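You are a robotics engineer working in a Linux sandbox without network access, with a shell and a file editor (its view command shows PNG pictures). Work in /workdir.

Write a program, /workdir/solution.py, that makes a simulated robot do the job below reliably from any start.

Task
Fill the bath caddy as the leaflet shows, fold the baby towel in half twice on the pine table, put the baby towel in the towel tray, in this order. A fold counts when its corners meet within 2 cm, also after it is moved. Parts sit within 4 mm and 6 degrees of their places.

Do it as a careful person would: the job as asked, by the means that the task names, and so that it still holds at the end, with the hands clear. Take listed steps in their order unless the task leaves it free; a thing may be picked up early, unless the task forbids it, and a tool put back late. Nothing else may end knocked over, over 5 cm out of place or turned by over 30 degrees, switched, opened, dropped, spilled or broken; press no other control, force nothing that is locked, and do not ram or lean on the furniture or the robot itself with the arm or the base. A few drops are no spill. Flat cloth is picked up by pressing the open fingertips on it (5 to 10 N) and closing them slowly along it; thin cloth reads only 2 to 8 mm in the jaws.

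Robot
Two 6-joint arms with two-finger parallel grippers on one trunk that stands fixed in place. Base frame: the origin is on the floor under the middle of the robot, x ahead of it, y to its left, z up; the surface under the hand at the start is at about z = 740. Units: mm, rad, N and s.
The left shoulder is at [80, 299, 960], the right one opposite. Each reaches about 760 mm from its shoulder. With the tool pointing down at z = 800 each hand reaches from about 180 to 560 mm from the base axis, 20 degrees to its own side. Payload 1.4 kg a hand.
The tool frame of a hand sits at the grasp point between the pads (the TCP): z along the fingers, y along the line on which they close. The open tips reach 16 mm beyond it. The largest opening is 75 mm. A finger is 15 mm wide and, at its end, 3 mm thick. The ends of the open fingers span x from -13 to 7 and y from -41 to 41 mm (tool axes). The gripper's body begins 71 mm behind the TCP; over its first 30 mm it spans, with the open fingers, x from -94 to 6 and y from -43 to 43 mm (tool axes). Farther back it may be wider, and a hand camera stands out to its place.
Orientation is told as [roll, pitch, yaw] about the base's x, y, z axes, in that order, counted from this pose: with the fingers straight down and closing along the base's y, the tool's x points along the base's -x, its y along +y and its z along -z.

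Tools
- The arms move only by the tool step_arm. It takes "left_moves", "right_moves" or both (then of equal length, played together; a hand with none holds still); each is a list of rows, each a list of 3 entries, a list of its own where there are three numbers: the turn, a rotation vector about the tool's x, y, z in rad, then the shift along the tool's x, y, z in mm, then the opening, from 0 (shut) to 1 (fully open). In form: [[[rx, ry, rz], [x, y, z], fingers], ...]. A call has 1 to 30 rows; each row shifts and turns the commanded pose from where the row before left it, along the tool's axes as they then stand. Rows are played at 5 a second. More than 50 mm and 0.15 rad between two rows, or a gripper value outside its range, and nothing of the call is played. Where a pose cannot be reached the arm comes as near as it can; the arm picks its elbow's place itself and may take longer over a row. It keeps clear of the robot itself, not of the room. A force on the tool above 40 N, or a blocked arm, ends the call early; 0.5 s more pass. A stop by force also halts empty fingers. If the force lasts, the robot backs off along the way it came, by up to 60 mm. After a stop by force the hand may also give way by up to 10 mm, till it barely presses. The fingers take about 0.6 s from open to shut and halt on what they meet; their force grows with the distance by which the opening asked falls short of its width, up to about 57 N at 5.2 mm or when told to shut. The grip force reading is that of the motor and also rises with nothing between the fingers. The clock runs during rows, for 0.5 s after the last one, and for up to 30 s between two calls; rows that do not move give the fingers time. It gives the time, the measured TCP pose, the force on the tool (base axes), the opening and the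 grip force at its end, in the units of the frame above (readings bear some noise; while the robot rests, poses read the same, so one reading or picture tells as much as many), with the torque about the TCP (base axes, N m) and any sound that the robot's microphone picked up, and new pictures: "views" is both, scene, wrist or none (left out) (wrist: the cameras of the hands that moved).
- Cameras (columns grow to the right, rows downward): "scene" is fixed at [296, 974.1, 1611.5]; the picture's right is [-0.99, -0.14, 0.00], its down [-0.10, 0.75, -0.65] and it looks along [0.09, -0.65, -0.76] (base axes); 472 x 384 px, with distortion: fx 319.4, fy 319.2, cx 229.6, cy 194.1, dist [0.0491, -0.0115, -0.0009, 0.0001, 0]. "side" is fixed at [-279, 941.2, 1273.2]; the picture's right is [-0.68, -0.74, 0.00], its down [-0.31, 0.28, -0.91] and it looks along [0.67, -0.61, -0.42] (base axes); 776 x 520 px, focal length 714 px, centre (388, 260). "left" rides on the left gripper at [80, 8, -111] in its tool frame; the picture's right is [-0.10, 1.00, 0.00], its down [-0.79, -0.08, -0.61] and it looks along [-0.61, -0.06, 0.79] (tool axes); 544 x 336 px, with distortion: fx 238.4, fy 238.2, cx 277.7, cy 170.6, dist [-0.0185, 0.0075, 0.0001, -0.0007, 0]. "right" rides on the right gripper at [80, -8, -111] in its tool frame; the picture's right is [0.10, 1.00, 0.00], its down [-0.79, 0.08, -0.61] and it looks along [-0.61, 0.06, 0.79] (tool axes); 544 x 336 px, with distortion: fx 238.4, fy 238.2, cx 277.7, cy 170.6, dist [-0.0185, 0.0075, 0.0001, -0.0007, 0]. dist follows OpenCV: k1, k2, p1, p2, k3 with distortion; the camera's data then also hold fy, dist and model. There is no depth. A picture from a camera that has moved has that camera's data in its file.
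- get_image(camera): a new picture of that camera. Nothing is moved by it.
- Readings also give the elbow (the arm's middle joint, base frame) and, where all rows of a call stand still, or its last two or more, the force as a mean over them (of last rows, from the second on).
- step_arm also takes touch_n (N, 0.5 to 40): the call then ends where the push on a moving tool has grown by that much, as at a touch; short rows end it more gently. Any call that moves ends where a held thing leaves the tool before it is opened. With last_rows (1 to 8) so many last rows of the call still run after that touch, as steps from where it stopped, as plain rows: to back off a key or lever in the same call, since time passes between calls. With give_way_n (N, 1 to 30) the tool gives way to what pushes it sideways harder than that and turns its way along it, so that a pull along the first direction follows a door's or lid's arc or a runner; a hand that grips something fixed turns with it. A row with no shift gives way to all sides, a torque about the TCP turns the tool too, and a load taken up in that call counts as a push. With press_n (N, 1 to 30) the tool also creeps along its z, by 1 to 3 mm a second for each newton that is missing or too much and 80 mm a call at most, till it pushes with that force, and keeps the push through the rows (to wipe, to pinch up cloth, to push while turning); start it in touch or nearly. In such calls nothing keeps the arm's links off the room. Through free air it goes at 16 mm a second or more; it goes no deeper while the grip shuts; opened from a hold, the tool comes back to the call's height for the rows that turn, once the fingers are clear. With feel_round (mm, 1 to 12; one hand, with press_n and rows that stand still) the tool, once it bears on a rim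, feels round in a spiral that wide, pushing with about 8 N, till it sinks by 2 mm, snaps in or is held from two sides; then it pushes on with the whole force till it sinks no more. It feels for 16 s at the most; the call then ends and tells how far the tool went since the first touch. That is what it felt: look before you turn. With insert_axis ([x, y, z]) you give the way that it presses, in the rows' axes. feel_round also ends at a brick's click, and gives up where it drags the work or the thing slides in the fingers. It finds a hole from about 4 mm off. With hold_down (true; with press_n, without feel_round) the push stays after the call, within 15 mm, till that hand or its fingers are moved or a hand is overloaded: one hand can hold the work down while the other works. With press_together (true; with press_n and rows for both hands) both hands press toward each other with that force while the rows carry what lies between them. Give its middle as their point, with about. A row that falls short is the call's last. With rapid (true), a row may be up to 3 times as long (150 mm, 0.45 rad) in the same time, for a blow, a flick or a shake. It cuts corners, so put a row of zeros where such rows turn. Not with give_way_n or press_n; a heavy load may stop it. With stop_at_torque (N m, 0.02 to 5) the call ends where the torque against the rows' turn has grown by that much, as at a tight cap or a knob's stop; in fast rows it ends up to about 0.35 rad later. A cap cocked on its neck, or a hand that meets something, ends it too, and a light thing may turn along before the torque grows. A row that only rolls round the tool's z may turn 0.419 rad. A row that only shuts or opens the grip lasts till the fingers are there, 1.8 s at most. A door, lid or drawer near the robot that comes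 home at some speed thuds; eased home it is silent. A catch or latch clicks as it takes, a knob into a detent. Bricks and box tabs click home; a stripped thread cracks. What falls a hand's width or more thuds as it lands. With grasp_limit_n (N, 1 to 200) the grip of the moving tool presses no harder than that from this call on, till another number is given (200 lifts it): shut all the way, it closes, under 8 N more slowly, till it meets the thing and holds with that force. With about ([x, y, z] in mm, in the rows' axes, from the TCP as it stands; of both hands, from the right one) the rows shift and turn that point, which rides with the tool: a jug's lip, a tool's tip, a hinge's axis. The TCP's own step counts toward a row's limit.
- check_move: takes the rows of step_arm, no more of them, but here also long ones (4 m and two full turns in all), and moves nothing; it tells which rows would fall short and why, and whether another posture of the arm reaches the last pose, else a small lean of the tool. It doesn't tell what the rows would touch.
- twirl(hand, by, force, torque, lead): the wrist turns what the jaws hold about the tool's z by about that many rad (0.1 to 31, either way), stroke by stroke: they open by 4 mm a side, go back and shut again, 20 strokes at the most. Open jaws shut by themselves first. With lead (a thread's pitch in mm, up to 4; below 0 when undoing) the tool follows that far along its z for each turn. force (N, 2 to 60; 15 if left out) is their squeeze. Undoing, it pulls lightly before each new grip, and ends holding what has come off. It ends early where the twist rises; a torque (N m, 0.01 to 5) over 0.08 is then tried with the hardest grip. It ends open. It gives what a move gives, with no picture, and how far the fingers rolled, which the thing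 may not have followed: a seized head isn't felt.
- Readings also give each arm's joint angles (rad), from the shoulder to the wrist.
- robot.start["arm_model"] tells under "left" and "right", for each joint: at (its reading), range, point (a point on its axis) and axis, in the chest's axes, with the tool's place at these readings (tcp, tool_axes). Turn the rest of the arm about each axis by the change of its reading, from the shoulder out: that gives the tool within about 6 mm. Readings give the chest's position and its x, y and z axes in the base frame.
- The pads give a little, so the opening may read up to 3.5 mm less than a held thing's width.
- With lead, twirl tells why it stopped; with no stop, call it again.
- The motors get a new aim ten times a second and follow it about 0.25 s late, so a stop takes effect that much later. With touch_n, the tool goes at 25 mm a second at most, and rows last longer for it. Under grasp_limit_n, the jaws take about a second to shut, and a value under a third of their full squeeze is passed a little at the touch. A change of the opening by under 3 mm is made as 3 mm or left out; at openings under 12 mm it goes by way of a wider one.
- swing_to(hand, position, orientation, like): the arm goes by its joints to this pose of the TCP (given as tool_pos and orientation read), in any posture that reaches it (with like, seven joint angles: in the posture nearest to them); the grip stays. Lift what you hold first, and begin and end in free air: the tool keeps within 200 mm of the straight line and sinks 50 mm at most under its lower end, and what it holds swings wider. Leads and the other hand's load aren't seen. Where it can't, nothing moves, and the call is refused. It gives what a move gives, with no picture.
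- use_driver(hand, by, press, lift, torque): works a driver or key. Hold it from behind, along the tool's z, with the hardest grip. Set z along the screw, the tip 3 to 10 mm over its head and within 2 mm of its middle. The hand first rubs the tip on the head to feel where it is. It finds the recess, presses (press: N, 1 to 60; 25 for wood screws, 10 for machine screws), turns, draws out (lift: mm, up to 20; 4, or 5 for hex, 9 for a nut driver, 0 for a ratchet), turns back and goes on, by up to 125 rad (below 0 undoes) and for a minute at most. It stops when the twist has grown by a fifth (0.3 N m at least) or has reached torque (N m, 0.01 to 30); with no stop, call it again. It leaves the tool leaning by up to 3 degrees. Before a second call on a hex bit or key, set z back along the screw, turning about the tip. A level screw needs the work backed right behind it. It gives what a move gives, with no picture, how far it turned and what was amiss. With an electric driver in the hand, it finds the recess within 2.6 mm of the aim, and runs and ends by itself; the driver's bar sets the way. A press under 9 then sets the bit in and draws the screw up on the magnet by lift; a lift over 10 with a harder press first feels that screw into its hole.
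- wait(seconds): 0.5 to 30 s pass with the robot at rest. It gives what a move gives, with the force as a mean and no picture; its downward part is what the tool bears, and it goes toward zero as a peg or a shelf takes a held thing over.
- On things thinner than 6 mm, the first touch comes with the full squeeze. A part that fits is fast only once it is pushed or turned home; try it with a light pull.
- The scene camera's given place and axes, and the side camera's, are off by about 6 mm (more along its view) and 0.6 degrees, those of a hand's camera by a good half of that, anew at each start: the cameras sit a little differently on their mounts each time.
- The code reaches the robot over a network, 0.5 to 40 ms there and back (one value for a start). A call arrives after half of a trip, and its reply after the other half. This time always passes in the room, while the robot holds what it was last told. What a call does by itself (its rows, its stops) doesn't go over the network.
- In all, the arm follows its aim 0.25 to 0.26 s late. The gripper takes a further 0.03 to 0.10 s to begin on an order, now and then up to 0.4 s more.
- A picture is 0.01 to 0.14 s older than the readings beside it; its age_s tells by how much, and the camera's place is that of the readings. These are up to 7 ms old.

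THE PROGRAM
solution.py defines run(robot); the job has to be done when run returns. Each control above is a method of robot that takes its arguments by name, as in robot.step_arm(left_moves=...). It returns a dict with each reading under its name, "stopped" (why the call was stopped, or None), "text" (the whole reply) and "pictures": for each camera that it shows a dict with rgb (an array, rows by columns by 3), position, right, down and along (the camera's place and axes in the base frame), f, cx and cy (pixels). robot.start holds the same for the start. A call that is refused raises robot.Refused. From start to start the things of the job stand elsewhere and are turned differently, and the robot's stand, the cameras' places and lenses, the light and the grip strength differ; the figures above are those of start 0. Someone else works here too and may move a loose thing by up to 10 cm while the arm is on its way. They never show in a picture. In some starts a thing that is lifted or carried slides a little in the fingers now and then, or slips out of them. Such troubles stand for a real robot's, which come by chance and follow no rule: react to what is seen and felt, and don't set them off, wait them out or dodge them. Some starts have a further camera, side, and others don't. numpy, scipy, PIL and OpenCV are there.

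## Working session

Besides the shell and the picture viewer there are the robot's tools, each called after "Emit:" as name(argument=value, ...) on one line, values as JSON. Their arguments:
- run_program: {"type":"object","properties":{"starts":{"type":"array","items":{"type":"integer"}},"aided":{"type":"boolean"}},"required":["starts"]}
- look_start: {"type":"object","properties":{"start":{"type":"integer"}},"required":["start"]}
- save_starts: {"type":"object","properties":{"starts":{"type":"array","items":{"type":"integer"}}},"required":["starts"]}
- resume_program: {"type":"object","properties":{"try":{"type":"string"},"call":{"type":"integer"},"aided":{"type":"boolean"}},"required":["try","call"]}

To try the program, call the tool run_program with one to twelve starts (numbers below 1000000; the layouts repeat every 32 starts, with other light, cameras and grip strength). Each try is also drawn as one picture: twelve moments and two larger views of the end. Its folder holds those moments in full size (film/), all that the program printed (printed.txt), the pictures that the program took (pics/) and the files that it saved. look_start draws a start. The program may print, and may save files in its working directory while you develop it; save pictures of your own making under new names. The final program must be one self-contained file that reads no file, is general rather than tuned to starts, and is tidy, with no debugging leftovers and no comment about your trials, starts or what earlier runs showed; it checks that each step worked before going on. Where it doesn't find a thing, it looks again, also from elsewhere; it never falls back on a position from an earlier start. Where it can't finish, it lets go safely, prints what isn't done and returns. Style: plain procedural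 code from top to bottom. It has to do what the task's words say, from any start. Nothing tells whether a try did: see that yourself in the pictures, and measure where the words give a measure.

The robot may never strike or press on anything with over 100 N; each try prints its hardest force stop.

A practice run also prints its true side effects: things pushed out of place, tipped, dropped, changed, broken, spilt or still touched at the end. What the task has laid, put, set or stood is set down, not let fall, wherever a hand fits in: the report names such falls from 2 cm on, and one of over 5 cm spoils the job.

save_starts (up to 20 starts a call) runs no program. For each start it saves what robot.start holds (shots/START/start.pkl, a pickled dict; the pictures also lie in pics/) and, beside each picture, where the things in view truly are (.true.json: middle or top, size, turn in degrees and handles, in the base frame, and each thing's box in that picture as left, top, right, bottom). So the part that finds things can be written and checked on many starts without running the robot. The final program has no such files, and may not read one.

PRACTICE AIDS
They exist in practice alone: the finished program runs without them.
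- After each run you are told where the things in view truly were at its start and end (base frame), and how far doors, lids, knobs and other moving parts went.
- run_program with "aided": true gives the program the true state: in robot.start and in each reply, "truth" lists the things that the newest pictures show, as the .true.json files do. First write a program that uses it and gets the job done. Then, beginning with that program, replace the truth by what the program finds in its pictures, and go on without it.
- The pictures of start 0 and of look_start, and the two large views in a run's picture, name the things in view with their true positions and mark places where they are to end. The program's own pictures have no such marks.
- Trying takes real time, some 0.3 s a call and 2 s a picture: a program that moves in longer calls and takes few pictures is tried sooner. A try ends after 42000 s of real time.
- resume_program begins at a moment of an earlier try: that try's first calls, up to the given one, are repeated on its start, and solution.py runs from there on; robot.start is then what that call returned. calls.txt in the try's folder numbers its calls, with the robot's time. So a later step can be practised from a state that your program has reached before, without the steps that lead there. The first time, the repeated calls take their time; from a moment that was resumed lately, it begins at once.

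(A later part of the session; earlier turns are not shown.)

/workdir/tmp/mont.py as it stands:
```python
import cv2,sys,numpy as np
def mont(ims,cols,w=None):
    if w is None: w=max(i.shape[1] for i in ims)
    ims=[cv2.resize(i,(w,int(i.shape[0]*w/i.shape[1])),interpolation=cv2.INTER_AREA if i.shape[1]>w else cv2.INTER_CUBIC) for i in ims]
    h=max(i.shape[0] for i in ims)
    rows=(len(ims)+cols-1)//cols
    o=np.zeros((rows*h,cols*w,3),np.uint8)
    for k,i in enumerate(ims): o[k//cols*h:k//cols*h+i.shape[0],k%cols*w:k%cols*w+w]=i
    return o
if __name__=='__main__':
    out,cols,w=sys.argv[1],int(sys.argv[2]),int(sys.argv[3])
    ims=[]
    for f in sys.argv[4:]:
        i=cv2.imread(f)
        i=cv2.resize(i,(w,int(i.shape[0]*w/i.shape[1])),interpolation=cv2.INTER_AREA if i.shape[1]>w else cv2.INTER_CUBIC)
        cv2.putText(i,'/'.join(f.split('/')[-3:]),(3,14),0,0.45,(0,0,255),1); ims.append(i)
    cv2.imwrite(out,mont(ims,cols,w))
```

```bash
cd /workdir && cat src/p6_caddy.py
```

```text
# --------------------------------------------------------- filling the caddy

OVER_ALL = TABLE + 145
SURVEY = [((260, 330, 990), 0, -0.1), ((270, 620, 990), 0.5, 0.1), ((430, 600, 1000), 0.4, 0.4), ((430, 330, 1000), 0, 0.15)]
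FURTHER = [((400, 120, 990), -0.2, 0.2), ((230, 170, 1000), -0.3, -0.05), ((330, 480, 990), 1.3, 0.1), ((370, 740, 990), 0.9, 0.65),
           ((540, 450, 990), 0.2, 0.45), ((450, 380, 960), -1.0, 0.1)]


def carried_spheres(arm, thing=None, held=None):
    spheres = hand_spheres(max(arm.grip * 75, arm.width))
    if thing:
        points = placed(thing.points[::len(thing.points) // 70 + 1], held)
        spheres = np.vstack([spheres, np.c_[points, np.ones(len(points))]])
    return spheres


def travel(arm, world, pose, thing=None, held=None):
    """Go over to above a tool pose. Gives the postures that lead down to it."""
    goal = motors_for(arm, *pose)
    if slack(goal) < 0:
        raise Trouble("a pose is out of reach")
    up, over, down = route(arm, obstacles(world, [thing]), carried_spheres(arm, thing, held), goal, TABLE + 60 if thing else OVER_ALL)
    follow((arm, up + over), rest=2, learn=0.15)
    return down


def in_caddy(world, point):
    return np.abs(placed(point, invert(world.caddy))[:2] / [133, 71]).max() < 1


def note_pose(world, thing, pose):
    thing.pose = (pose[0], rot_z(yaw_of(pose[1]))) if is_upright(pose) else pose
    if thing.stand and is_upright(pose) and not in_caddy(world, pose[0]):
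        world.stands[thing.name] = (thing.pose, [thing.stand])


def refit(views, world, thing):
    """Fit a resting thing anew. Tells whether it is still about there; True too if it is out of sight."""
    p, R = thing.pose
    if is_upright(thing.pose):
        p = np.r_[p[:2], TABLE + (FLOOR if in_caddy(world, p) else thing.foot)]
    fit = fit_resting(views, thing, (p, R), 7, obstacles(world, [thing]))
    if fit.count >= 25 and fit.share > 0.45:
        note_pose(world, thing, fit.pose)
    return fit.count < 45 or fit.share > 0.25


def see_caddy(view, world, caddy, spread, screens):
    """The caddy's pose as this picture shows it, from a guess; the world's caddy follows it."""
    for doubt in (spread, 8):
        fit, share, count, _ = fit_caddy(view, caddy, [doubt, doubt, doubt / 2 + 1, 8, 8, 4 * doubt], (2 * doubt + 3, 6, 4, 2, 2), screens)
        if share > 0.55 and count > 30:
            move_caddy(world, fit)
            return fit
    if share < 0.35 and in_sight(view, project(view, placed(CADDY_EDGES[0], caddy))).sum() > 170:
        raise Trouble("the caddy is not where it was")
    return caddy


def move_caddy(world, pose):
    level = np.r_[pose[0][:2], TABLE], rot_z(yaw_of(pose[1]))
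    for thing in world.things:
        if thing.placed:
            thing.pose = compose(level, compose(invert(world.caddy), thing.pose))
    world.caddy = level


def contents(world, held=(), moved=(np.zeros(3), np.eye(3))):
    """The solids of the things, with those in the caddy moved by a pose."""
    found = [*held] + [(compose(moved, thing.pose) if thing.placed else thing.pose, thing.solids) for thing in world.things if thing.pose is not None]
    return gather(found) if found else None


def locate_caddy(views, world):
    """Find the caddy anew if it has been moved."""
    def best_fit(poses):
        screens = [contents(world, [], compose(pose, invert(world.caddy))) for pose in poses]
        return max((fit_caddy(view, pose, [8, 8, 4, 8, 8, 50], (16, 10, 6, 4, 2, 2), screen) for view in views for pose, screen in zip(poses, screens)),
                   key=lambda fit: fit[1] * fit[2])

    fit = best_fit([world.caddy])
    if fit[1] < 0.55 or fit[2] < 70:
        top = [[x, y, 40] for x in range(-128, 129, 16) for y in (13, 67)] + [[x, y, 40] for x in (103, 129) for y in range(-66, 10, 12)]
        wood = [[x, y, 0] for x in range(-128, 129, 16) for y in (-85, 85)] + [[x, y, 0] for x in (-147, 147) for y in range(-64, 65, 16)]
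        probes, spots = [(np.array(top, float), "white"), (np.array(wood, float), "pine")], grid(world.caddy[0], 132, 132, 6)
        scores = [(probe_scores(views, probes, spots, turn), turn) for turn in (world.caddy[1] @ rot_z(yaw) for yaw in np.radians(np.arange(-45, 46, 3)))]
        fit = best_fit([(spots[score.argmax()], turn) for score, turn in sorted(scores, key=lambda item: -item[0].max())[:5]])
    if fit[1] > 0.55 and fit[2] > 70:
        move_caddy(world, fit[0])


def locate(views, world, tipped):
    """Find in the pictures whichever things are not where they were known to be."""
    locate_caddy(views, world)
    for thing in world.things:
        if thing.pose is not None and not thing.placed and not refit(views, world, thing):
            thing.pose = None
    for thing in sorted((thing for thing in world.things if thing.pose is None), key=lambda thing: (thing.foot, -thing.solids[0][6])):
        beside = [p + 55 * rot_z(turn)[:, 0] for (p, _), _ in world.stands.values() for turn in np.arange(8) * np.pi / 4]
        fits = [search_thing(views, thing, np.eye(3), bodies(world), beside if thing.stand else [])]
        fits += [search_thing(views, thing, tip, bodies(world), []) for tip in thing.fallen if tipped]
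        if any(fits):
            note_pose(world, thing, max(filter(None, fits), key=lambda fit: fit.support).pose)


def survey(arm, world):
    """Look over the table, and from further places while a thing is missing."""
    views, world.doubted = [], False
    for places in (SURVEY, FURTHER):
        for point, yaw, lean in places:
            follow((arm, travel(arm, world, (np.array(point, float), tool_axes(yaw, lean)))), rest=2, learn=0.15)
            views.append(look(arm))
        if world.leaflet is None:
            world.leaflet = find_leaflet(views)[0]
        locate(views, world, places is FURTHER)
        if all(thing.pose is not None for thing in world.things):
            return


def as_planned(arm, world, thing, planned):
    """Look, and tell whether the thing and its neighbours are where the plan took them to be."""
    view = look(arm)
    for other in world.things:
        near = other.pose is not None and not other.placed and other.alarms < 2 and np.linalg.norm(other.pose[0] - planned[0]) < 220
        if (near or other is thing) and not refit([view], world, other):
            other.pose, other.alarms, world.doubted = None, other.alarms + 1, True
            return False
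    return np.linalg.norm(thing.pose[0] - planned[0]) < 20


def back_out(arm, distance=APPROACH):
    p, R = tool_pose(arm)
    follow((arm, line(arm, (p, R), (p - distance * R[:, 2], R), 18)), learn=0.15)


def holds(arm, grasp):
    return max(grasp.width - 7, 0.4) < arm.width < grasp.width + 5


def pick_up(arm, world, thing, grasp):
    """Grip a thing. Gives its pose in the tool's frame, or None if things were not as planned."""
    planned = thing.pose
    arm.grip = min(grasp.width + 2 * GRIP_GAP, 75) / 75
    p, R = compose(planned, grasp.tool)
    down = travel(arm, world, (p - APPROACH * R[:, 2], R))
    if len(down) > 1 and not as_planned(arm, world, thing, planned):
        return None
    follow((arm, down), rest=2)
    for back in (30, 0):
        if not as_planned(arm, world, thing, planned):
            back_out(arm, APPROACH - 30 if back == 0 else 1)
            return None
        p, R = compose(thing.pose, grasp.tool)
        move(arm, p - back * R[:, 2], R, -14 * R[:, 2], within=3.0 if back else 1.8, step=15)
    set_fingers(arm, 0, grasp_limit_n=thing.squeeze)
    if not holds(arm, grasp):
        set_fingers(arm, min(grasp.width + 2 * GRIP_GAP, 75))
        back_out(arm)
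        return None
    view = look(arm)
    closing = view.tool[1][:, 1]
    pose = thing.pose[0] - closing * ((placed(grasp.point, thing.pose) - view.tool[0]) @ closing), thing.pose[1]
    ways = freedom(pose, [1.5, 0.8, 0.3], [12, 8, 25], (placed(grasp.point, pose), axes_about(closing, UP)))
    fit, share, _ = fit_outline([view], thing.parts, pose, ways, obstacles(world, [thing]), (5, 3, 2, 2), sheen=1.2)
    return compose(invert(view.tool), fit if share > 0.4 else pose)


def axes_about(y, z):
    """Axes with this y, and their z as near as can be to the given one."""
    x = unit(np.cross(y, z))
    return np.column_stack([x, y, np.cross(x, y)])


def see_in_hand(view, world, thing, grasp, gripped):
    """The held thing's pose in the tool's frame, from a picture, and whether it has slid since it was gripped.
    Its distance from the camera shows least well, and is changed only by a slide."""
    pose, closing, screens = compose(view.tool, gripped), view.tool[1][:, 1], obstacles(world, [thing])
    point = placed(grasp.point, pose)
    ways = freedom(pose, [1.0, 0.8, 0.3], [10, 12, 10], (point, axes_about(closing, pose[0] - view.p)))
    firm = slid = fit_outline([view], thing.parts, pose, ways, screens, (4, 3, 2, 2), sheen=1.2)
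    if firm[1] < 0.75:
        ways = freedom(pose, [1.0, 0.8, 6], [10, 70, 12], (point, axes_about(closing, UP)))
        slid = fit_outline([view], thing.parts, pose, ways, screens, (20, 14, 8, 5, 3, 2, 2), sheen=1.2)
    if slid[1] > max(firm[1] + 0.12, 0.45):
        return compose(invert(view.tool), slid[0]), True
    return compose(invert(view.tool), firm[0]) if firm[1] > 0.35 else gripped, False


def likeliest_error(ray, misses, rim):
    """The error of a held thing's measured foot that is most worth allowing for, when the foot met the rim
    at these measured offsets from its place. It is largest along the camera's ray."""
    draws = np.random.default_rng(0).standard_t(4, (1200, 4))
    errors = 0.55 * draws[:, :3] + 1.7 * draws[:, 3:] * ray
    weights = np.ones(len(errors))
    for offset in misses:
        weights *= 1 - 0.85 * ramp(-np.linalg.norm((offset + errors)[:, :2], axis=1), -0.9, 1.2)
    if misses:
        weights *= 0.02 + np.exp(-((np.median(misses, 0)[2] + errors[:, 2] - rim + 0.7) / 2) ** 2)
    near = np.exp(-((errors[:, None, :2] - errors[:, :2]) ** 2).sum(2) / 1.2) * weights
    best = near.sum(1).argmax()
    return np.r_[errors[best, :2], np.average(errors[:, 2], weights=near[best])] if misses else np.zeros(3)


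def let_go(arm, world, thing, grasp):
    """Open as far as the neighbours allow, and back out."""
    solids = obstacles(world, [thing])
    gap = next((gap for gap in (8, 6, 4, 3) if clearance(arm_spheres(arm, arm.q, hand_spheres(grasp.width + 2 * gap)), solids) > 2), RELEASE_GAP)
    set_fingers(arm, min(grasp.width + 2 * gap, 75), rows=2)
    back_out(arm)


def put_down(arm, world, thing, plan, hold):
    """Carry the held thing to the plan's goal and set it down there. Where it meets a rim it is lifted,
    and tried where the touches so far leave the most hope."""
    inside, caddy, error, misses = compose(invert(world.caddy), plan.goal), world.caddy, np.zeros(3), []
    tight = thing.socket and (plan.final or thing.stand is not None)
    rim = thing.rim if plan.final else thing.stand[6] if tight else 0
    hover = max(rim, 34) + 5 if tight else 50 + FLOOR - inside[0][2] if plan.final else 10

    def tool_at(height):
        p, R = compose(caddy, inside) if plan.final else plan.goal
        return compose((p + height * UP - error, R), invert(hold.seen))

    def measure(spread):
        nonlocal caddy
        view = look(arm)
        if not holds(arm, plan.grasp):
            raise Trouble("it slipped out of the fingers")
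        hold.seen, slid = see_in_hand(view, world, thing, plan.grasp, hold.gripped)
        if slid:
            hold.gripped = hold.seen
            misses.clear()
        if plan.final:
            caddy = see_caddy(view, world, caddy, spread, contents(world, [(compose(view.tool, hold.seen), thing.solids)]))
        return unit(compose(view.tool, hold.seen)[0] - view.p)

    measure(3)
    down = travel(arm, world, tool_at(56), thing, hold.seen)
    if len(down) > 1:
        measure(5)
    follow((arm, down), rest=2)
    for attempt in range(22 if tight else 6):
        error = likeliest_error(measure(4 if attempt == 0 else 2), misses, rim)
        for again in range(3):
            move(arm, *tool_at(hover), 12 * UP, within=1.0 if tight else 1.6, step=15, about=hold.seen[0])
            if tight and attempt == again == 0:
                measure(2)
            if np.linalg.norm(miss(arm, *tool_at(hover), hold.seen[0])[:2]) < (1.1 if tight else 2):
                break
        offset = hover * UP + sink(arm, *tool_at(hover), hold.seen[0], hover + (1 if thing.socket else 3))
        if offset[2] < 8 and (tight or not plan.final or np.linalg.norm(offset[:2]) < 2.3):
            thing.pose = compose(tool_pose(arm), hold.seen)
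            return let_go(arm, world, thing, plan.grasp)
        if offset[2] >= 8:
            misses.append(offset - error)
        follow((arm, line(arm, tool_pose(arm), tool_at(hover + 6), 9, hold.seen[0])), learn=0)
    raise Trouble("it did not go into its place")


def look_at_caddy(arm, world, postures):
    """Pictures from some postures (None: from here), with their poses set right by what they show of the caddy."""
    views, fits = [], []
    for q in postures:
        if q is not None:
            follow((arm, travel(arm, world, forward(arm, q + arm.offsets))), rest=2)
        views.append(look(arm))
        fits.append(see_caddy(views[-1], world, world.caddy, 4, contents(world)))
    for view, fit in zip(views, fits):
        view.p, view.R = compose(compose(world.caddy, invert(fit)), (view.p, view.R))
    return views


def sits_right(views, world, thing):
    """Measure a thing at its place in the caddy, and tell whether it sits right; None if too little of it is in sight."""
    place = place_of(world.caddy, thing)
    start = place[0], rot_z(yaw_of(thing.pose[1]))
    middle = (thing.points.max(0) + thing.points.min(0)) / 2 * UP
    tilt = 60 if thing.socket and len(views) > 1 else 25
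    ways = freedom(start, [3, 3, 1.2] if thing.socket else [5, 5, 1.2], [tilt, tilt, 100], (place[0] + 20 * UP, np.eye(3)))
    pose, share, count = fit_outline(views, thing.parts, start, ways, obstacles(world, [thing]))
    if count < 25:
        return None
    thing.pose = pose if share > 0.33 else None
    off = np.linalg.norm((placed(middle, pose) - place[0])[:2])
    turn = abs(wrap(yaw_of(pose[1]) - yaw_of(place[1]), 2 * np.pi / thing.alike)) if thing.alike < YAWS else 0
    wobbles = thing.name == "thermometer" and len(views) > 1 and pose[1][2, 2] < np.cos(0.07)
    return share > 0.33 and (off < 2.9 or thing.socket) and turn < 0.08 and not wobbles


def lift(arm, height):
    p, R = tool_pose(arm)
    follow((arm, line(arm, (p, R), (p + height * UP, R), 12)))


def transfer(arm, world, thing, plan):
    """Carry out one plan; a thing that can't be set down there is put back. Tells whether it could be gripped."""
    near = np.linalg.norm((plan.goal[0] - thing.pose[0])[:2]) < 15 and is_upright(thing.pose)
    turn = plan.goal[1] @ thing.pose[1].T
    held = pick_up(arm, world, thing, plan.grasp)
    if held is None:
        return False
    p, R = tool_pose(arm)
    if near and not plan.final:
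        rise = (0 if thing.socket else 4) * UP
        turned_p, turned_R = compose((placed(held[0], (p, R)), turn @ R @ held[1]), invert(held))
        follow((arm, line(arm, (p + rise, R), (turned_p + rise, turned_R), 25, held[0]) + [motors_for(arm, turned_p, turned_R)]), learn=0)
        thing.pose = compose(tool_pose(arm), held)
        let_go(arm, world, thing, plan.grasp)
        return True
    hold, back = Record(gripped=held, seen=held), Record(grasp=plan.grasp, goal=compose((p, R), held), final=False)
    thing.pose, thing.placed = None, False
    try:
        lift(arm, 45)
        put_down(arm, world, thing, plan, hold)
    except Trouble:
        if holds(arm, plan.grasp) and arm.grip == 0:
            put_down(arm, world, thing, back, hold)
        raise
    return True


def recover(arm, world):
    """Lower whatever is still held till it rests, let go and get clear."""
    p, R = tool_pose(arm)
    try:
        if arm.grip == 0 and arm.width > 0.4:
            sink(arm, p, R, np.zeros(3), min(p[2] - TABLE - 15, 90))
    except Trouble as trouble:
        print("While letting go: %s" % trouble)
    try:
        set_fingers(arm, min(arm.width + 6, 75), rows=2)
        back_out(arm, 40)
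    except Trouble as trouble:
        print("While getting clear: %s" % trouble)
    world.doubted = True


def fill_in(arm, world, thing):
    """Bring one thing to its place in the caddy."""
    for attempt in range(5):
        if thing.pose is None or world.doubted:
            survey(arm, world)
        if thing.pose is None:
            raise Trouble("the " + thing.name + " was not found")
        moved, plan = next_move(arm, world, thing)
        try:
            if transfer(arm, world, moved, plan) and plan.final:
                thing.placed = sits_right(look_at_caddy(arm, world, [None]), world, thing) in (True, None)
        except Trouble as trouble:
            print("While moving the %s: %s" % (moved.name, trouble))
            recover(arm, world)
        if thing.placed:
            return
    raise Trouble("the " + thing.name + " is not in its place")


def fill_caddy(arm, world):
    """Put all things into the caddy, look it over, and set right what doesn't sit right."""
    for attempt in range(4):
        for thing in world.things:
            if not thing.placed:
                fill_in(arm, world, thing)
        views = look_at_caddy(arm, world, calibration_postures(arm, world.caddy, 4))
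        for thing in world.things:
            thing.placed = sits_right(views, world, thing) in (True, None)
        if all(thing.placed for thing in world.things):
            return
    raise Trouble("not all things sit right in the caddy")
```

```bash
cd /workdir && cat dev/common.py dev/spy.py dev/tail_x.py dev/build.sh; cat tmp/st.py tmp/seg.sh; ls; ls tries | tail -20
```

```text
import pickle,time,sys,json
sys.path.insert(0,'/workdir/tmp')
np.set_printoptions(precision=1,suppress=True,linewidth=220)
_f=open('log.txt','w')
def P(*a): print(*a,file=_f,flush=True)
def TR(robot,cam='scene'):
    r=robot.get_image(camera=cam);return {t['name']:t for t in r['truth']}
def save_state(robot,L,Rt,extra=None):
    pickle.dump(([{k:v for k,v in vars(a).items() if k!='robot'} for a in(L,Rt)],extra),open('state.pkl','wb'))
def load_state(robot,path):
    d,extra=pickle.load(open(path,'rb'));return Record(robot=robot,**d[0]),Record(robot=robot,**d[1]),extra
def setup(robot):
    L,Rt=new_arm(robot,'left'),new_arm(robot,'right')
    swing(Rt,motors_for(Rt,[300,-330,1000],tool_axes(0,.1)))
    cad=find_caddy(L);cad=calibrate(L,cad,[100,100,300],8)
    swing(L,motors_for(L,[200,600,1000],tool_axes(1.1,0)))
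    c2=calibrate(Rt,cad,[.5,.5,2],7)
    swing(Rt,motors_for(Rt,[300,-330,1000],tool_axes(0,.1)))
    return L,Rt,cad
def corners(robot,cam='side'):
    t=TR(robot,cam)['baby towel'];return np.array(t['own_corners'],float)
def jac(arm):
    p,R,points,axes=chain(arm,arm.q);return np.vstack([np.cross(axes,p-points).T,axes.T])
class Counted:
    def __init__(s,r,n=0): s.r=r;s.n=n;s.start=r.start;s.Refused=r.Refused;s.arms=None;s.extra=None
    def __getattr__(s,k):
        f=getattr(s.r,k)
        def g(**kw):
            s.n+=1;s.last=f(**kw);return s.last
        return g
def mark(robot):
    pickle.dump(([{k:v for k,v in vars(a).items() if k!='robot'} for a in robot.arms],robot.extra),open('state%d.pkl'%robot.n,'wb'));return robot.n
def resume(robot,run,n):
    import os
    robot=Counted(robot,n);f='/workdir/runs/%s/state%d.pkl'%(run,n)
    L,Rt,robot.extra=load_state(robot,f if os.path.exists(f) else '/workdir/runs/%s/state.pkl'%run);robot.arms=[L,Rt];return robot,L,Rt

# ---- dev logging by wrapping
import functools,traceback
NAMES={'first divider':'caddy divider','second divider':'caddy divider','soap':'baby soap','duck':'little duck','thermometer':'bath thermometer','hairbrush':'baby hairbrush'}
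G=Record(robot=None,truth=[],world=None,pic=0)
def true_of(thing,near=None):
    c=[t for t in G.truth if t['name']==NAMES.get(thing.name,thing.name)]
    if not c: return None
    return min(c,key=lambda t:np.linalg.norm(np.array(t['centre'])-near)) if near is not None else c[0]
def centre_of(thing):
    pts=np.vstack([p for p,_ in thing.parts]);c=(pts.max(0)+pts.min(0))/2
    return c*[0,0,1]+([3,0,0] if 'brush' in thing.name else 0)
def err(thing,pose):
    if pose is None: return 'None'
    c=placed(centre_of(thing),pose);t=true_of(thing,c)
    if t is None: return 'notruth'
    e=c-t['centre'];s='e%.0f,%.0f,%.0f'%tuple(e)
    if thing.alike<3: s+=' y%.0f'%np.degrees(wrap(yaw_of(pose[1])-np.radians(t['yaw']),2*np.pi/thing.alike))
    return s+' t%.0f/%s'%(np.degrees(np.arccos(min(pose[1][2,2],1))),t.get('tilt'))
def in_caddy_true(thing):
    c=[t for t in G.truth if t['name']=='bath caddy']
    if not c: return 'nocaddy'
    c=c[0];cp=(np.array([*c['centre'][:2],740.]),rot_z(np.radians(c['yaw'])));pl=place_of(cp,thing);w=placed(centre_of(thing),pl);t=true_of(thing,w)
    if t is None: return 'unseen'
    return 'TRUE off %s yaw %.0f tilt %s'%((t['centre']-w)@cp[1],np.degrees(wrap(np.radians(t['yaw']-c['yaw']),2*np.pi/thing.alike)) if thing.alike<3 else 0,t.get('tilt'))
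def spy(name,after=None,before=None):
    f=globals()[name]
    @functools.wraps(f)
    def g(*a,**k):
        if before: before(*a,**k)
        r=f(*a,**k)
        if after: after(r,*a,**k)
        return r
    globals()[name]=g
LASTFIT=[]
def _look(r,arm):
    G.truth=G.robot.last.get('truth',[]);G.view=r;r.n=G.robot.n
    if KEEP: pickle.dump((pack(r),G.truth),open('v%d.pkl'%r.n,'wb'))
KEEP=True
def pack(v):
    d={k:x for k,x in vars(v).items() if k in('rgb','hidden','p','R','focal','centre','dist','tool','angles')};d['rgb']=cv2.imencode('.png',v.rgb)[1];d['hidden']=cv2.imencode('.png',v.hidden.astype(np.uint8))[1];return d
spy('look',_look)
spy('fit_outline',lambda r,*a,**k:LASTFIT.append('s%.2f n%d'%r[1:]))
spy('fit_caddy',lambda r,*a,**k:LASTFIT.append('cs%.2f n%d'%r[1:3]))
V=1
def _refit(r,views,world,thing,*a):
    if thing is G.thing or not r: P('  refit',G.robot.n,thing.name,r,LASTFIT[-1],err(thing,thing.pose))
G.thing=None
spy('refit',_refit)
spy('see_in_hand',lambda r,view,world,thing,grasp,held:P('  SLID' if r[1] else '  hand',G.robot.n,LASTFIT[-2:],err(thing,compose(view.tool,r[0])),'d',r[0][0]-held[0],rot_vector(r[0][1]@held[1].T)*1e3,'w',G.robot.arms[0].width),lambda *a:LASTFIT.clear())
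spy('likeliest_error',lambda r,ray,misses,rim:P('  AIM',r,len(misses)) if misses else None)
def _sb(arm,p,R,about,depth): G.m0=miss(arm,p,R,about)
spy('sink',lambda r,arm,p,R,about,depth:P('  SINK',G.robot.n,'h %.1f'%(depth-1+r[2]),'miss',G.m0,'at',r[:2],'end',-miss(arm,p,R,about)[:2]),_sb)
spy('see_caddy',lambda r,view,world,caddy,*a:P('  caddy',LASTFIT[-1],(r[0]-caddy[0],rot_vector(r[1]@caddy[1].T)*1e3)))
spy('move',lambda r,arm,p,R,back=None,**k:P('  move',G.robot.n,r) if back is not None and np.linalg.norm(r)>2 else None)
def _nm(r,arm,world,thing):
    m,pl=r;G.thing=m;P('PLAN',G.robot.n,m.name,'final' if pl.final else pl.goal[0],'c%.0f'%pl.cost,pl.grasp.key[:2],'l%.1f'%LEANS[pl.grasp.key[2]],m.pose[0])
spy('next_move',_nm)
spy('pick_up',lambda r,arm,world,thing,grasp:P(' picked',G.robot.n,r is not None,'w',arm.width,LASTFIT[-1:],None if r is None else (placed(thing.pose[0],invert(tool_pose(arm)))-r[0])))
spy('let_go',None,lambda arm,world,thing,grasp:P(' letgo',G.robot.n,'z %.1f'%(thing.pose[0][2]-744),G.robot.last.get(arm.hand+'_force')))
spy('sits_right',lambda r,views,world,thing:P(' SITS' if len(views)==1 else ' FINAL',G.robot.n,thing.name,r,LASTFIT[-1],None if thing.pose is None else (placed(centre_of(thing),compose(invert(world.caddy),thing.pose))-thing.place-centre_of(thing),round(np.degrees(wrap(yaw_of(thing.pose[1])-yaw_of(world.caddy[1])))),'t%.0f'%np.degrees(np.arccos(min(thing.pose[1][2,2],1)))),in_caddy_true(thing)))
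def _survey(r,arm,world):
    G.truth=G.robot.get_image(camera='scene').get('truth',[])
    P('survey',G.robot.n,[(t.name[:5],err(t,t.pose)) for t in world.things if not t.placed],world.leaflet[0])
spy('survey',_survey)
spy('fill_in',None,lambda arm,world,thing:P('==',thing.name,'mark',mark(G.robot)))
def started(robot):
    import os,glob
    G.robot=robot
def auto_resume(robot):
    """find the state file of the resumed moment from RESUME table"""
    import glob,os
    p=np.array(robot.start['left_tool_pos']);best=None
    for run,n in RESUME:
        r,L,Rt=resume(robot,run,n);d=np.linalg.norm(forward(L,L.q)[0]-L.shift-p)
        if best is None or d<best[0]: best=(d,r,L,Rt,run,n)
    P('resumed',best[0],best[4:]);G.robot=best[1]
    for a in best[2:4]: a.robot=best[1]
    return best[1:4]
_follow=follow
def follow(*tracks,**k):
    r=_follow(*tracks,**k);arm,ps=tracks[0]
    if arm.hand=='left' and G.thing is not None:
        e=forward(arm,ps[-1]+arm.offsets)[0]-tool_pose(arm)[0]
        if k.get('settle'): print(json.dumps([G.robot.n,list(ps[-1]),list(ps[-5]),list(arm.q),list(arm.command),list(gear_angles(arm)),list(e)]),file=_g,flush=True)
    return r
_g=open('land.txt','w')

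spy('recover',None,lambda arm,world:P('RECOVER',G.robot.n,G.thing.name,str(sys.exc_info()[1])[:90],tool_pose(arm)[0],[(t['centre'],t.get('tilt'),t.get('yaw')) for t in G.robot.get_image(camera='scene').get('truth',[]) if t['name']==NAMES.get(G.thing.name,G.thing.name)]))

spy('regain_command',None,lambda arm,reply:P('REGAIN',G.robot.n,arm.hand,reply['stopped'],(arm.command-arm.q)*1e3))
def run(robot):
    robot=Counted(robot);G.robot=robot;L,Rt,cad=setup(robot);robot.arms=[L,Rt]
    world=robot.extra=Record(caddy=cad,things=leaflet_parts(),leaflet=None,stands={},doubted=True)
    for t in world.things:
        try: fill_in(L,world,t)
        except Exception: P(traceback.format_exc()[-400:])
    if all(t.placed for t in world.things):
        try: fill_caddy(L,world)
        except Exception: P(traceback.format_exc()[-400:])
    G.truth=robot.get_image(camera='scene').get('truth',[])
    for t in world.things: P('END',t.name,t.placed,in_caddy_true(t))
    swing(L,motors_for(L,[300,330,1000],tool_axes(0,.1)));P('mark',mark(robot))
#!/bin/bash
# build.sh [tail files...] : concatenates src parts and dev tails into solution.py
cd /workdir; cat src/p*.py "$@" > solution.py; python3 -c "import ast;ast.parse(open('/workdir/solution.py').read())"; cat src/p*.py > dev/lib.py
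import sys,glob,re
for d in sorted(glob.glob('/workdir/runs/%s*'%sys.argv[1])):
    out=[];n=0
    for l in open(d+'/log.txt'):
        if l.startswith('PLAN'):
            w=l.split();name=(w[3] if w[2]=='bath' else w[2])[:4];out.append(' %s@%s%s'%(name,w[1],'' if 'final' in l else '>')+' '+re.search(r' c(\d+)',l).group(0).strip()+re.search(r' l-?[\d.]+',l).group(0).strip()+':');n=0
        elif l.startswith('  SINK'): out.append('.')
        elif l.startswith('  SLID'): out.append('S')
        elif l.startswith(' picked') and 'False' in l: out.append('M')
        elif l.startswith(' SITS') and 'False' in l: out.append('X')
        elif l.startswith(' FINAL') and 'False' in l: out.append(' FX'+l.split()[2])
        elif l.startswith('RECOVER'): out.append('R')
        elif l.startswith('REGAIN'): out.append('G')
        elif 'Trouble:' in l or 'Error' in l: out.append(' !'+l.split(':',1)[1].strip()[:30])
    print(d[-7:],re.sub(r'\.{5,}',lambda m:'(%d)'%len(m.group(0)),''.join(out)))
#!/bin/bash
# seg.sh RUN FROM TO [grep -v pattern] [width]: log lines between call numbers
awk -v a=$2 -v b=$3 '{n=$2+0; if($1=="refit"||$1=="PLAN"||$1=="picked"||$1=="hand"||$1=="SLID"||$1=="SINK"||$1=="letgo"||$1=="SITS"||$1=="FINAL"||$1=="move"||$1=="REGAIN"||$1=="RECOVER"||$1=="survey") cur=n; if(cur>=a&&cur<=b) print}' /workdir/runs/$1/log.txt | sed 's/array//g; s/  */ /g; s/\[ /[/g; s/ \]/]/g' | grep -v "${4:-^ caddy}" | cut -c1-${5:-150}
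dev
pics
runs
shots
solution.py
src
src_049
start0
tmpls: cannot access 'tries': No such file or directory
```

```bash
cd /workdir && python3 tmp/st.py 050; grep -h END runs/050_start*/log.txt | awk '{print}' | sed 's/TRUE off//; s/  */ /g' | head -90 | cut -c1-80 | paste - - | column -t -s$'\t' | head -50
```

```text
start10  firs@70 c2l0.1:. seco@114 c2l0.1:. soap@157 c2l0.0:. crea@200> c16l1.0:. crea@234 c1l0.0:. duck@281 c4l0.2:.. foam@332 c3l1.1:S(23)R foam@650 c3l1.0:(12) sham@837 c1l0.6:. body@885 c2l0.7:. mass@929 c2l-0.1:(5) hair@1029 c0l0.1:. ther@1073 c0l0.3:.
start11  firs@69 c3l0.3:. seco@115 c3l0.3:. soap@157> c18l0.5:M soap@177> c18l0.5:M soap@197> c18l0.5:M soap@218> c18l0.5:M soap@238> c18l0.5:M !the soap is not in its place crea@263 c1l0.4:(7)R crea@365 c1l0.4:. duck@409 c4l0.4:.X duck@453 c5l0.5:.X duck@494 c5l0.4:M duck@515 c5l0.5:.X duck@561 c5l0.4:.X !the duck is not in its place foam@603 c1l0.7:.... sham@692 c3l0.8:(23)R sham@987 c2l0.8:(23)R sham@1310 c2l0.8:. body@1358 c1l0.7:. mass@1404 c2l0.7:. hair@1448 c1l0.4:... ther@1512 c2l0.5:(7)
start12  firs@71 c3l0.3:. seco@121 c3l0.1:. soap@174 c2l0.0:. crea@216 c1l0.1:(7)R crea@320 c1l0.1:(7)R crea@427 c1l0.1:(7)R crea@548 c1l0.1:M crea@572 c1l0.1:. duck@615 c3l0.1:.... foam@695 c2l0.9:. sham@745 c3l0.9:(23)R sham@1018 c3l0.9:(6) body@1120 c2l0.7:. mass@1170 c2l0.5:. hair@1216> c10l-0.1: hair@1230 c1l0.5:. ther@1283 c0l0.1:..
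start23  firs@68 c2l0.0:.. seco@121 c2l0.0:(27)S(17)R. seco@759 c2l0.0:M seco@783 c2l0.0:M seco@803 c2l0.0:M seco@823 c2l0.0:M !the second divider is not in i sham@843> c1l0.6:M sham@871> c1l0.6:M sham@899> c1l0.6:M sham@926> c1l0.6:M sham@953> c1l0.6:M !the soap is not in its place crea@980 c1l0.0:G. duck@1023 c2l0.1:. foam@1066 c1l0.6:M foam@1090 c1l0.6:. sham@1134 c1l0.6:M sham@1163 c1l0.6:M sham@1190 c1l0.6:M sham@1217 c1l0.6:M sham@1244 c1l0.6:M !the shampoo bottle is not in i body@1271 c1l0.4:. mass@1312 c0l0.1:. hair@1355 c0l0.0:S(41)R hair@1836 c0l0.0:S.. ther@1885 c0l0.2:.
start35  firs@68 c2l0.0:. seco@109 c3l0.0:. soap@152 c2l0.0:. crea@196 c2l0.6:. duck@241 c3l0.1:. foam@286 c1l0.4:. sham@333 c1l0.6:....S(9) body@506 c2l0.7:.. mass@558 c2l0.7:GGGGGGGGM mass@585 c2l0.7:. hair@629 c0l0.3:... ther@693 c1l0.5:.
_start6  firs@92 c2l0.0:(8) seco@212 c2l0.1:... soap@276 c2l0.0:. crea@318 c1l0.0:. duck@361 c4l0.2:. foam@407 c2l0.7:. sham@453 c2l0.7:. body@499 c2l0.8:. mass@545 c1l0.4:. hair@588> c10l0.0: hair@602 c1l0.4:M hair@625 c1l0.4:. ther@668 c0l0.1:.
_start8  body@72> c0l0.2:. firs@99 c4l1.0:. seco@140 c4l0.5:. soap@183> c20l0.0:. soap@215 c12l0.8:. crea@258> c17l1.0:M crea@286> c21l1.0:. crea@325 c2l0.6:.. duck@374 c4l0.4:M duck@399 c5l-0.2:. foam@442 c3l1.0:(9) sham@607 c4l1.1:(23)RG sham@939 c4l1.1:M sham@967 c4l1.1:(25)RG sham@1298 c4l1.1:(23)RG sham@1612 c4l1.1:(23)RG !the shampoo bottle is not in i body@1936 c2l0.7:. mass@1983 c2l0.7:.. hair@2042 c0l0.3:S(22)S.R hair@2343 c0l0.3:(6) ther@2445 c1l0.5:..
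_start9  firs@93 c2l0.0:. seco@136 c2l0.0:. soap@180 c2l0.0:. crea@224 c1l0.3:. duck@269 c4l0.0:.X duck@314 c4l0.1:. foam@357 c1l0.5:GR. foam@395 c1l0.5:. sham@442 c1l0.3:. body@484 c1l0.5:. mass@527 c0l0.0:. hair@572> c9l0.0: hair@586 c1l0.2:... ther@650 c0l0.0:. FXsoap FXcream soap@707 c10l0.1:. crea@751 c3l0.1:.bash: column: command not found
```

```bash
cd /workdir && cat tmp/k3.py; cat tmp/ov3.py; cat tmp/h1.py; cat tmp/data.py
```

```text
from k2 import *
def cam(d,q,x,g,mode):
    dq=x[:6]*1e-3+0*q;dl=np.zeros(4);e=x[18:]
    if 'G' in mode: dq=dq+(q-[.3,.5,1.6,.6,0,0])*e[:6]*1e-3;e=e[6:]
    if 'S' in mode: dq=dq+torque(q)*np.r_[0,e[:5]]*1e-3;e=e[5:]
    if 'L' in mode: dl=dl+e[:4];e=e[4:]
    if 'E' in mode: dq=dq+(np.sin(q)*e[:6]+np.cos(q)*e[6:12])*1e-3;e=e[12:]
    p,R,_,_=ch(q+dq,dl);p=p+[60,300,960]+x[6:9];mR=rot(x[12:15]*1e-3)@d.L.given_mount[1]
    if 'R' in mode: p=p+RZ(q[:,0])@np.r_[e[:2],0];e=e[2:]
    if 'T' in mode: p=p+R@e[:3];e=e[3:]
    if 'K' in mode: p=p+(ch(q)[0]+[60,300,960]+x[6:9]-p)*e[0]*.01;e=e[1:]
    p,R=p+R@(d.L.given_mount[0]+x[9:12]),R@mR
    if 'B' in mode: M=rot(np.r_[e[:2],0]*1e-3);p,R=(p-[60,300,960])@M.T+[60,300,960],M@R
    return p,R
import k2;k2.cam=cam
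SIG.update(R=[20]*2,T=[20]*3,K=[100])
def one(d,mode):
    sig=np.r_[15,40,40,100,50,50,25,25,25,3.5,3.5,3.5,6.5,6.5,6.5,.5,.5,6,[s for k in 'GSLERTKB' if k in mode for s in SIG[k]]];x0=np.zeros(len(sig));x0[:6]=d.L.offsets*1e3;x0[6:9]=d.L.shift
    def res(x): a=parts(d,x,None,mode);return np.r_[a[0].ravel(),a[1].ravel(),x/sig]
    r=least_squares(res,x0,loss='soft_l1',f_scale=1.5,x_scale=sig,max_nfev=60);return r.cost,r.x,parts(d,r.x,None,mode)
if __name__=='__main__':
  for d in D: print(d.run,d.L.offsets*1e3,d.L.shift)
  for m in sys.argv[1:]:
    o=[one(d,m) for d in D];print(m,np.array([a[0] for a in o]).round(),'across',np.percentile(np.linalg.norm(np.vstack([a[2][3] for a in o]),axis=1),[50,90,98]),flush=True)
    if m.islower() or m[-1]=='v': print(np.array([np.r_[a[1][:9],a[1][18:]] for a in o]).round())
from ov import *
ims=[]
for a in sys.argv[1:]:
    run,n,name=a.split(':');v,T=load('050_start'+run if len(run)<3 else run,int(n));t=thing(name);p=true_pose(t,T,v)
    f=fit_outline([v],t.parts,p,freedom(p,[7,7,1.5],[5,5,140]),None,(12,8,5,3,2,2))
    g=fit_outline([v],t.parts,p,freedom(p,[9,9,4],[25,25,140]),None,(16,12,8,5,3,2,2))
    print(a,f[0][0]-p[0],'%.2f %d'%f[1:],'|',g[0][0]-p[0],rot_vector(g[0][1]@p[1].T)*1e3,'%.2f %d'%g[1:])
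    im=cv2.resize(v.rgb[...,::-1],None,fx=2,fy=2,interpolation=cv2.INTER_CUBIC)
    for pts,px,out,c in outline(v,t.parts,g[0],None):
        if len(px):
            found,sure=find_edges(v,c,px,out,2)
            for q,e,s in zip(px,found,sure): cv2.circle(im,np.int32((q+.5)*2-.5).tolist(),1,(0,255,0) if abs(e)<1.1 and s>.3 else (0,0,255),-1)
    c=project(v,placed(centre_of(t),g[0]))[0]*2
    ims.append(cv2.getRectSubPix(im,(440,440),(float(np.clip(c[0],220,868)),float(np.clip(c[1],220,452)))))
cv2.imwrite('/workdir/tmp/a.png',mont(ims,4,380))
from ov2 import *
ims=[]
for a in sys.argv[1:]:
    run,n,name=a.split(':');run='050_start'+run if len(run)<3 else run;t=thing(name)
    ns=sorted(int(f.split('/v')[-1][:-4]) for f in glob.glob('/workdir/runs/%s/v*.pkl'%run));n=max(k for k in ns if k<=int(n))
    v,T=load(run,n);cad=true_caddy(T);p=true_pose(t,T,v);x=[x for x in T if x['name']==NAMES.get(t.name,t.name)][0]
    print(a,n,'true off',p[0]-place_of(cad,t)[0],'tilt',x['tilt'],'q',v.angles)
    c=project(v,p[0])[0]*3;im=cv2.resize(v.rgb[...,::-1],None,fx=3,fy=3,interpolation=cv2.INTER_CUBIC)
    ims.append(cv2.getRectSubPix(im,(540,420),(float(c[0]),float(max(c[1],210)))))
cv2.imwrite('/workdir/tmp/a.png',mont(ims,4,380))
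import sys,pickle,glob,json,cv2,numpy as np,os
sys.path[:0]=['/workdir/tmp','/workdir/dev']
from lib import *
from truth import truth,start
np.set_printoptions(precision=2,suppress=True,linewidth=200)
NAME={'yellow':'bath foam bottle','blue':'shampoo bottle','pink':'body milk bottle','green':'massage oil bottle','soap':'baby soap','jar':'cream jar','duck':'little duck','brush':'baby hairbrush','thermometer':'bath thermometer'}
def unpack(d):
    d=dict(d);d['rgb']=cv2.imdecode(d['rgb'],1);d['hidden']=cv2.imdecode(d['hidden'],0)>0;return Record(**d)
def pack(v):
    d={k:x for k,x in vars(v).items() if k in('rgb','hidden','p','R','focal','centre','dist','tool','angles')};d['rgb']=cv2.imencode('.png',v.rgb)[1];d['hidden']=cv2.imencode('.png',v.hidden.astype(np.uint8))[1];return d
def pose_of(t,name=''):
    R=rot_z(np.radians(t['yaw']));p=np.array([*t['centre'][:2],t['foot_top_z'][0]],float)
    if 'hairbrush' in t['name']: p-=R[:,0]*3
    return p,R
def poses(s):
    T=truth(s%32);o={k:pose_of(T[n]) for k,n in NAME.items() if n in T}
    for i,d in enumerate(T['divs'].values()): o['divider%d'%i]=pose_of(d)
    o['caddy']=pose_of(T['bath caddy']);return o
def pic(f):
    j=json.load(open(f[:-4]+'.json'));j['rgb']=cv2.imread(f)[...,::-1];return view_of(j)
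def hand_views(s):
    f='/workdir/tmp/hv%d.pkl'%s
    if not os.path.exists(f):
        d='/workdir/runs/044_start%d'%s;st=pickle.load(open(glob.glob(d+'/state*.pkl')[0],'rb'));L=Record(**st[0][0]);cad=st[1];out=[]
        for g in sorted(glob.glob(d+'/pics/*_left.png'))[1:10]:
            v=pic(g);v.hidden=gripper_mask(v.rgb);R=v.R@L.given_mount[1].T;p=v.p-R@L.given_mount[0]
            q=inverse(L,p+L.shift,R)
            if q is None: continue
            p,R=forward(L,q+L.offsets);v.p,v.R=p+R@L.mount[0],R@L.mount[1];v.tool=(p,R)
            (pc,Rc),sh,n,_=fit_caddy(v,cad,[4,4,4,8,8,8],(8,6,4,2,2))
            if sh>.7:
                T=cad[1]@Rc.T;v.p,v.R=cad[0]+T@(v.p-pc),T@v.R;out.append(pack(v))
        V=pickle.load(open(d+'/views.pkl','rb'))[0];out+=[V[k] for k in V if k[0]=='s']
        pickle.dump(out,open(f,'wb'))
    return [unpack(d) for d in pickle.load(open(f,'rb'))]
STARTS=[34,35,38,40,43,44,16,18,52,53,60,31]
```

```bash
cd /workdir && tmp/seg.sh 050_start8 607 800 '^ move' 130 | head -60; cat tmp/ov.py tmp/ov2.py
```

```text
 SITS 607 bath foam bottle True s0.61 n125 (([0.3, -0. , 0.7]), 59, 't1') TRUE off [0.6 -1. -0.5] yaw 0 tilt 0
== shampoo bottle mark 607
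PLAN 607 shampoo bottle final c4 (1, 2) l1.1 [634.9 684.7 739.]
 refit 610 shampoo bottle True s0.86 n62 e6,9,3 t0/0
 refit 613 shampoo bottle True s0.62 n163 e7,9,5 t0/0
 refit 617 shampoo bottle True s0.37 n192 e7,9,5 t0/0
 picked 624 True w 33.7 ['s0.63 n85'] [0.7 1.5 -1.]
 hand 627 ['s0.74 n85', 's0.74 n85'] e10,8,4 t2/2 d [0.1 0.1 -0.2] [-1.4 3.5 3.] w 33.7
 caddy cs0.00 n0 (([0., 0., 0.]), ([0., 0., 0.]))
 hand 630 ['s0.74 n85', 's0.75 n85'] e13,-0,2 t1/0 d [0.1 0.1 -0.2] [-1.2 3.3 2.4] w 33.7
 caddy cs0.00 n0 (([0., 0., 0.]), ([0., 0., 0.]))
 hand 633 ['s0.61 n83', 's0.61 n83'] e12,1,2 t0/0 d [-0. 0.2 -0.] [-0.8 0.3 1.6] w 33.7
 caddy cs0.91 n73 (([0.7, -1.6, 2.5]), ([2.7, -6.1, 1.4]))
 hand 638 ['s0.55 n83', 's0.56 n83'] e12,1,3 t0/1 d [0.1 0.1 -0.1] [-0.9 2.4 1.9] w 33.7
 caddy cs0.91 n73 (([-0.3, 0.5, 0.]), ([-1.7, -0.4, 3.3]))
 SINK 642 h 34.1 miss [-0.3 0.5 -1.2] at [1.4 -0.2] end [4.2 0.2]
 hand 645 ['s0.58 n76', 's0.57 n76'] e12,1,2 t0/0 d [0.1 0.1 -0.1] [-1.1 1.7 2.3] w 33.7
 caddy cs0.89 n65 (([0.1, 0. , -0.6]), ([2.3, -0.6, 1.4]))
 AIM [0.6 -0.1 -0.2] 1
 SINK 660 h 34.6 miss [-0.2 0.9 0.2] at [1.6 -0.7] end [3.3 0.]
 hand 663 ['s0.57 n68', 's0.56 n68'] e11,1,2 t1/1 d [0.2 0. -0.] [-1.1 1.1 2.2] w 33.7
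 caddy cs0.95 n71 (([-0.2, -0.1, 0.1]), ([-0.5, 0.2, -2.2]))
 AIM [1. -0.1 -0.4] 2
 SINK 676 h 34.1 miss [0.7 0.2 1.] at [0.6 -0.] end [2. 0.9]
 hand 679 ['s0.52 n66', 's0.54 n66'] e12,-0,2 t1/1 d [0.2 0. -0.] [-1. 0.9 2.] w 33.7
 caddy cs0.92 n68 (([0.3, -1. , 0.1]), ([-0.9, -1.3, 0.5]))
 AIM [1.8 -0.3 -0.6] 3
 SINK 687 h 33.8 miss [-0.2 -0.9 -0.] at [0.2 0.6] end [1.7 1.]
 hand 690 ['s0.63 n80', 's0.63 n79'] e12,-1,2 t0/0 d [0.2 0.1 -0.2] [-1.2 3.5 2.2] w 33.7
 caddy cs0.90 n72 (([0.3, -0.3, -0.1]), ([1.1, 1.2, -2.2]))
 AIM [2.4 -0.2 -0.7] 4
 SINK 699 h 34.4 miss [-0.3 0.6 -0.9] at [3. 0.] end [4.2 0.6]
 hand 702 ['s0.46 n65', 's0.47 n65'] e12,-1,2 t1/1 d [0.3 0. 0.] [-0.6 0.1 1.] w 33.7
 caddy cs0.90 n66 (([0.2, -0.3, 0.]), ([-2. , -1.8, -0.9]))
 AIM [2.4 -0.2 -0.7] 5
 SINK 707 h 33.8 miss [0.1 0.7 0.] at [1. 0.7] end [2.3 1.]
 hand 710 ['s0.60 n83', 's0.62 n84'] e12,-0,2 t0/0 d [0.2 0. -0.2] [-0.7 4. 1.2] w 33.7
 caddy cs0.92 n72 (([-0.1, 0.5, -0.]), ([2.3, 2.1, 3.2]))
 AIM [2.9 -0.2 -0.8] 6
 SINK 713 h 40.2 miss [0.4 0.7 -0.] at [-0.4 -0.7] end [1.3 -0.7]
 hand 716 ['s0.60 n79', 's0.59 n80'] e12,0,2 t1/1 d [0.2 0. -0.2] [-0.8 3.9 1.4] w 33.7
 caddy cs0.90 n70 (([-0.5, 0.7, 0.]), ([-1. , -0.7, 0.6]))
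 AIM [1.2 0.3 -0.4] 7
 SINK 720 h 34.2 miss [0.4 0.5 -0.7] at [-0.1 -1.] end [2.4 -0.5]
 hand 723 ['s0.59 n81', 's0.62 n83'] e12,1,2 t0/0 d [0.2 0. -0.2] [-0.5 4. 1.] w 33.7
 caddy cs0.93 n70 (([0.3, 0.3, -0.1]), ([1.4, -1.1, 0.9]))
 AIM [3. -0.6 -0.8] 8
 SINK 735 h 34.1 miss [0.3 0.8 -0.3] at [1. -0.4] end [1.7 0.1]
 hand 738 ['s0.52 n64', 's0.52 n64'] e13,-1,2 t1/1 d [0.3 -0. 0.] [-0.4 0.3 0.6] w 33.7
 caddy cs0.94 n68 (([-0. , -1.6, 0.2]), ([-1.8, 1. , -3.9]))
 AIM [3.6 -0.7 -1.] 9
 SINK 749 h 33.5 miss [0.6 0.1 0.5] at [-0.2 0.1] end [1.5 0.6]
 hand 752 ['s0.58 n75', 's0.60 n76'] e12,0,2 t1/1 d [0.5 -0. -0.1] [-0.9 3. 2.] w 33.7
 caddy cs0.82 n66 (([-0.4, 2.1, 0.1]), ([0.2, -0.6, -1.5]))
 AIM [-2.5 0.2 0.3] 10
 SINK 759 h 32.7 miss [-0.3 0.1 -0.7] at [2.8 0.1] end [3.9 0.9]
 hand 762 ['s0.54 n82', 's0.57 n83'] e13,-1,2 t0/0 d [0.3 0.1 -0.1] [-0.9 3.6 1.7] w 33.7
 caddy cs0.93 n74 (([0.6, -1.9, -0.2]), ([0. , 1.5, 3.]))
 AIM [-2.5 0.2 0.3] 11
 SINK 765 h 35.8 miss [0.1 0.1 0.9] at [0.2 -0.2] end [1.2 -0.3]
from data import *
from mont import mont
NAMES={'first divider':'caddy divider','second divider':'caddy divider','soap':'baby soap','duck':'little duck','thermometer':'bath thermometer','hairbrush':'baby hairbrush'}
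def load(run,n):
    d,T=pickle.load(open(glob.glob('/workdir/runs/%s*/v%d.pkl'%(run,n))[0],'rb'));return balance(unpack(d)),T
def thing(name): return [t for t in leaflet_parts() if name in t.name][0]
def centre_of(thing):
    pts=np.vstack([p for p,_ in thing.parts]);c=(pts.max(0)+pts.min(0))/2
    return c*[0,0,1]+([3,0,0] if 'brush' in thing.name else 0)
def true_pose(t,T,v):
    c=[x for x in T if x['name']==NAMES.get(t.name,t.name)]
    if not c: return None
    x=min(c,key=lambda x:np.linalg.norm(x['centre']-v.tool[0]));R=rot_z(np.radians(x['yaw']));return np.array(x['centre'])-R@centre_of(t),R
def draw(v,t,poses,z=4,size=(500,420),screens=None):
    im=cv2.resize(v.rgb[...,::-1],None,fx=z,fy=z,interpolation=cv2.INTER_CUBIC)
    for pose,col in zip(poses,[(0,0,255),(0,255,0),(255,0,0)]):
        for pts,px,out,c in outline(v,t.parts,pose,screens):
            for q in px: cv2.circle(im,np.int32((q+.5)*z-.5).tolist(),1,col,-1)
    c=project(v,placed(centre_of(t),poses[0]))[0]*z
    return cv2.getRectSubPix(im,size,(float(c[0]),float(c[1])))
if __name__=='__main__':
    ims=[]
    for a in sys.argv[2:]:
        n,name=a.split(':');v,T=load(sys.argv[1],int(n));t=thing(name);p=true_pose(t,T,v)
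        f=fit_outline([v],t.parts,p,freedom(p,[5,5,3],[5,5,50]),None)
        print(a,f[0][0]-p[0],f[1:]);ims.append(draw(v,t,[p,f[0]]))
    cv2.imwrite('/workdir/tmp/a.png',mont(ims,4))
from ov import *
def true_caddy(T):
    c=[t for t in T if t['name']=='bath caddy'][0];return np.array([*c['centre'][:2],740.]),rot_z(np.radians(c['yaw']))
def fixed(run,n):
    "view with its pose corrected on the caddy"
    v,T=load(run,n)
    try: cad=true_caddy(T)
    except IndexError: return v,T,0
    (pc,Rc),sh,k,_=fit_caddy(v,cad,[5,5,4,8,8,20],(12,8,6,4,2,2))
    if k>40:
        M=cad[1]@Rc.T;f=lambda p,R:(cad[0]+M@(p-pc),M@R);v.tool=f(*v.tool);v.p,v.R=f(v.p,v.R)
    return v,T,k
if __name__=='__main__':
    ims=[]
    for a in sys.argv[1:]:
        run,n,name=a.split(':');v,T,k=fixed('049_start'+run if len(run)<3 else run,int(n));t=thing(name);p=true_pose(t,T,v)
        f=fit_outline([v],t.parts,p,freedom(p,[1,1,1],[40,40,20],(placed(centre_of(t),p),np.eye(3))),None,(5,3,2,2))
        print(a,k,placed(centre_of(t),f[0])-placed(centre_of(t),p),f[1:])
        im=cv2.resize(v.rgb[...,::-1],None,fx=2,fy=2,interpolation=cv2.INTER_CUBIC)
        for pts,px,out,c in outline(v,t.parts,f[0],None):
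            if len(px):
                found,sure=find_edges(v,c,px,out,2)
                for q,g,s in zip(px,found,sure): cv2.circle(im,np.int32((q+.5)*2-.5).tolist(),1,(0,255,0) if abs(g)<1.1 and s>.3 else (0,0,255),-1)
        ims.append(im[:,300:780])
    cv2.imwrite('/workdir/tmp/a.png',mont(ims,4))
```

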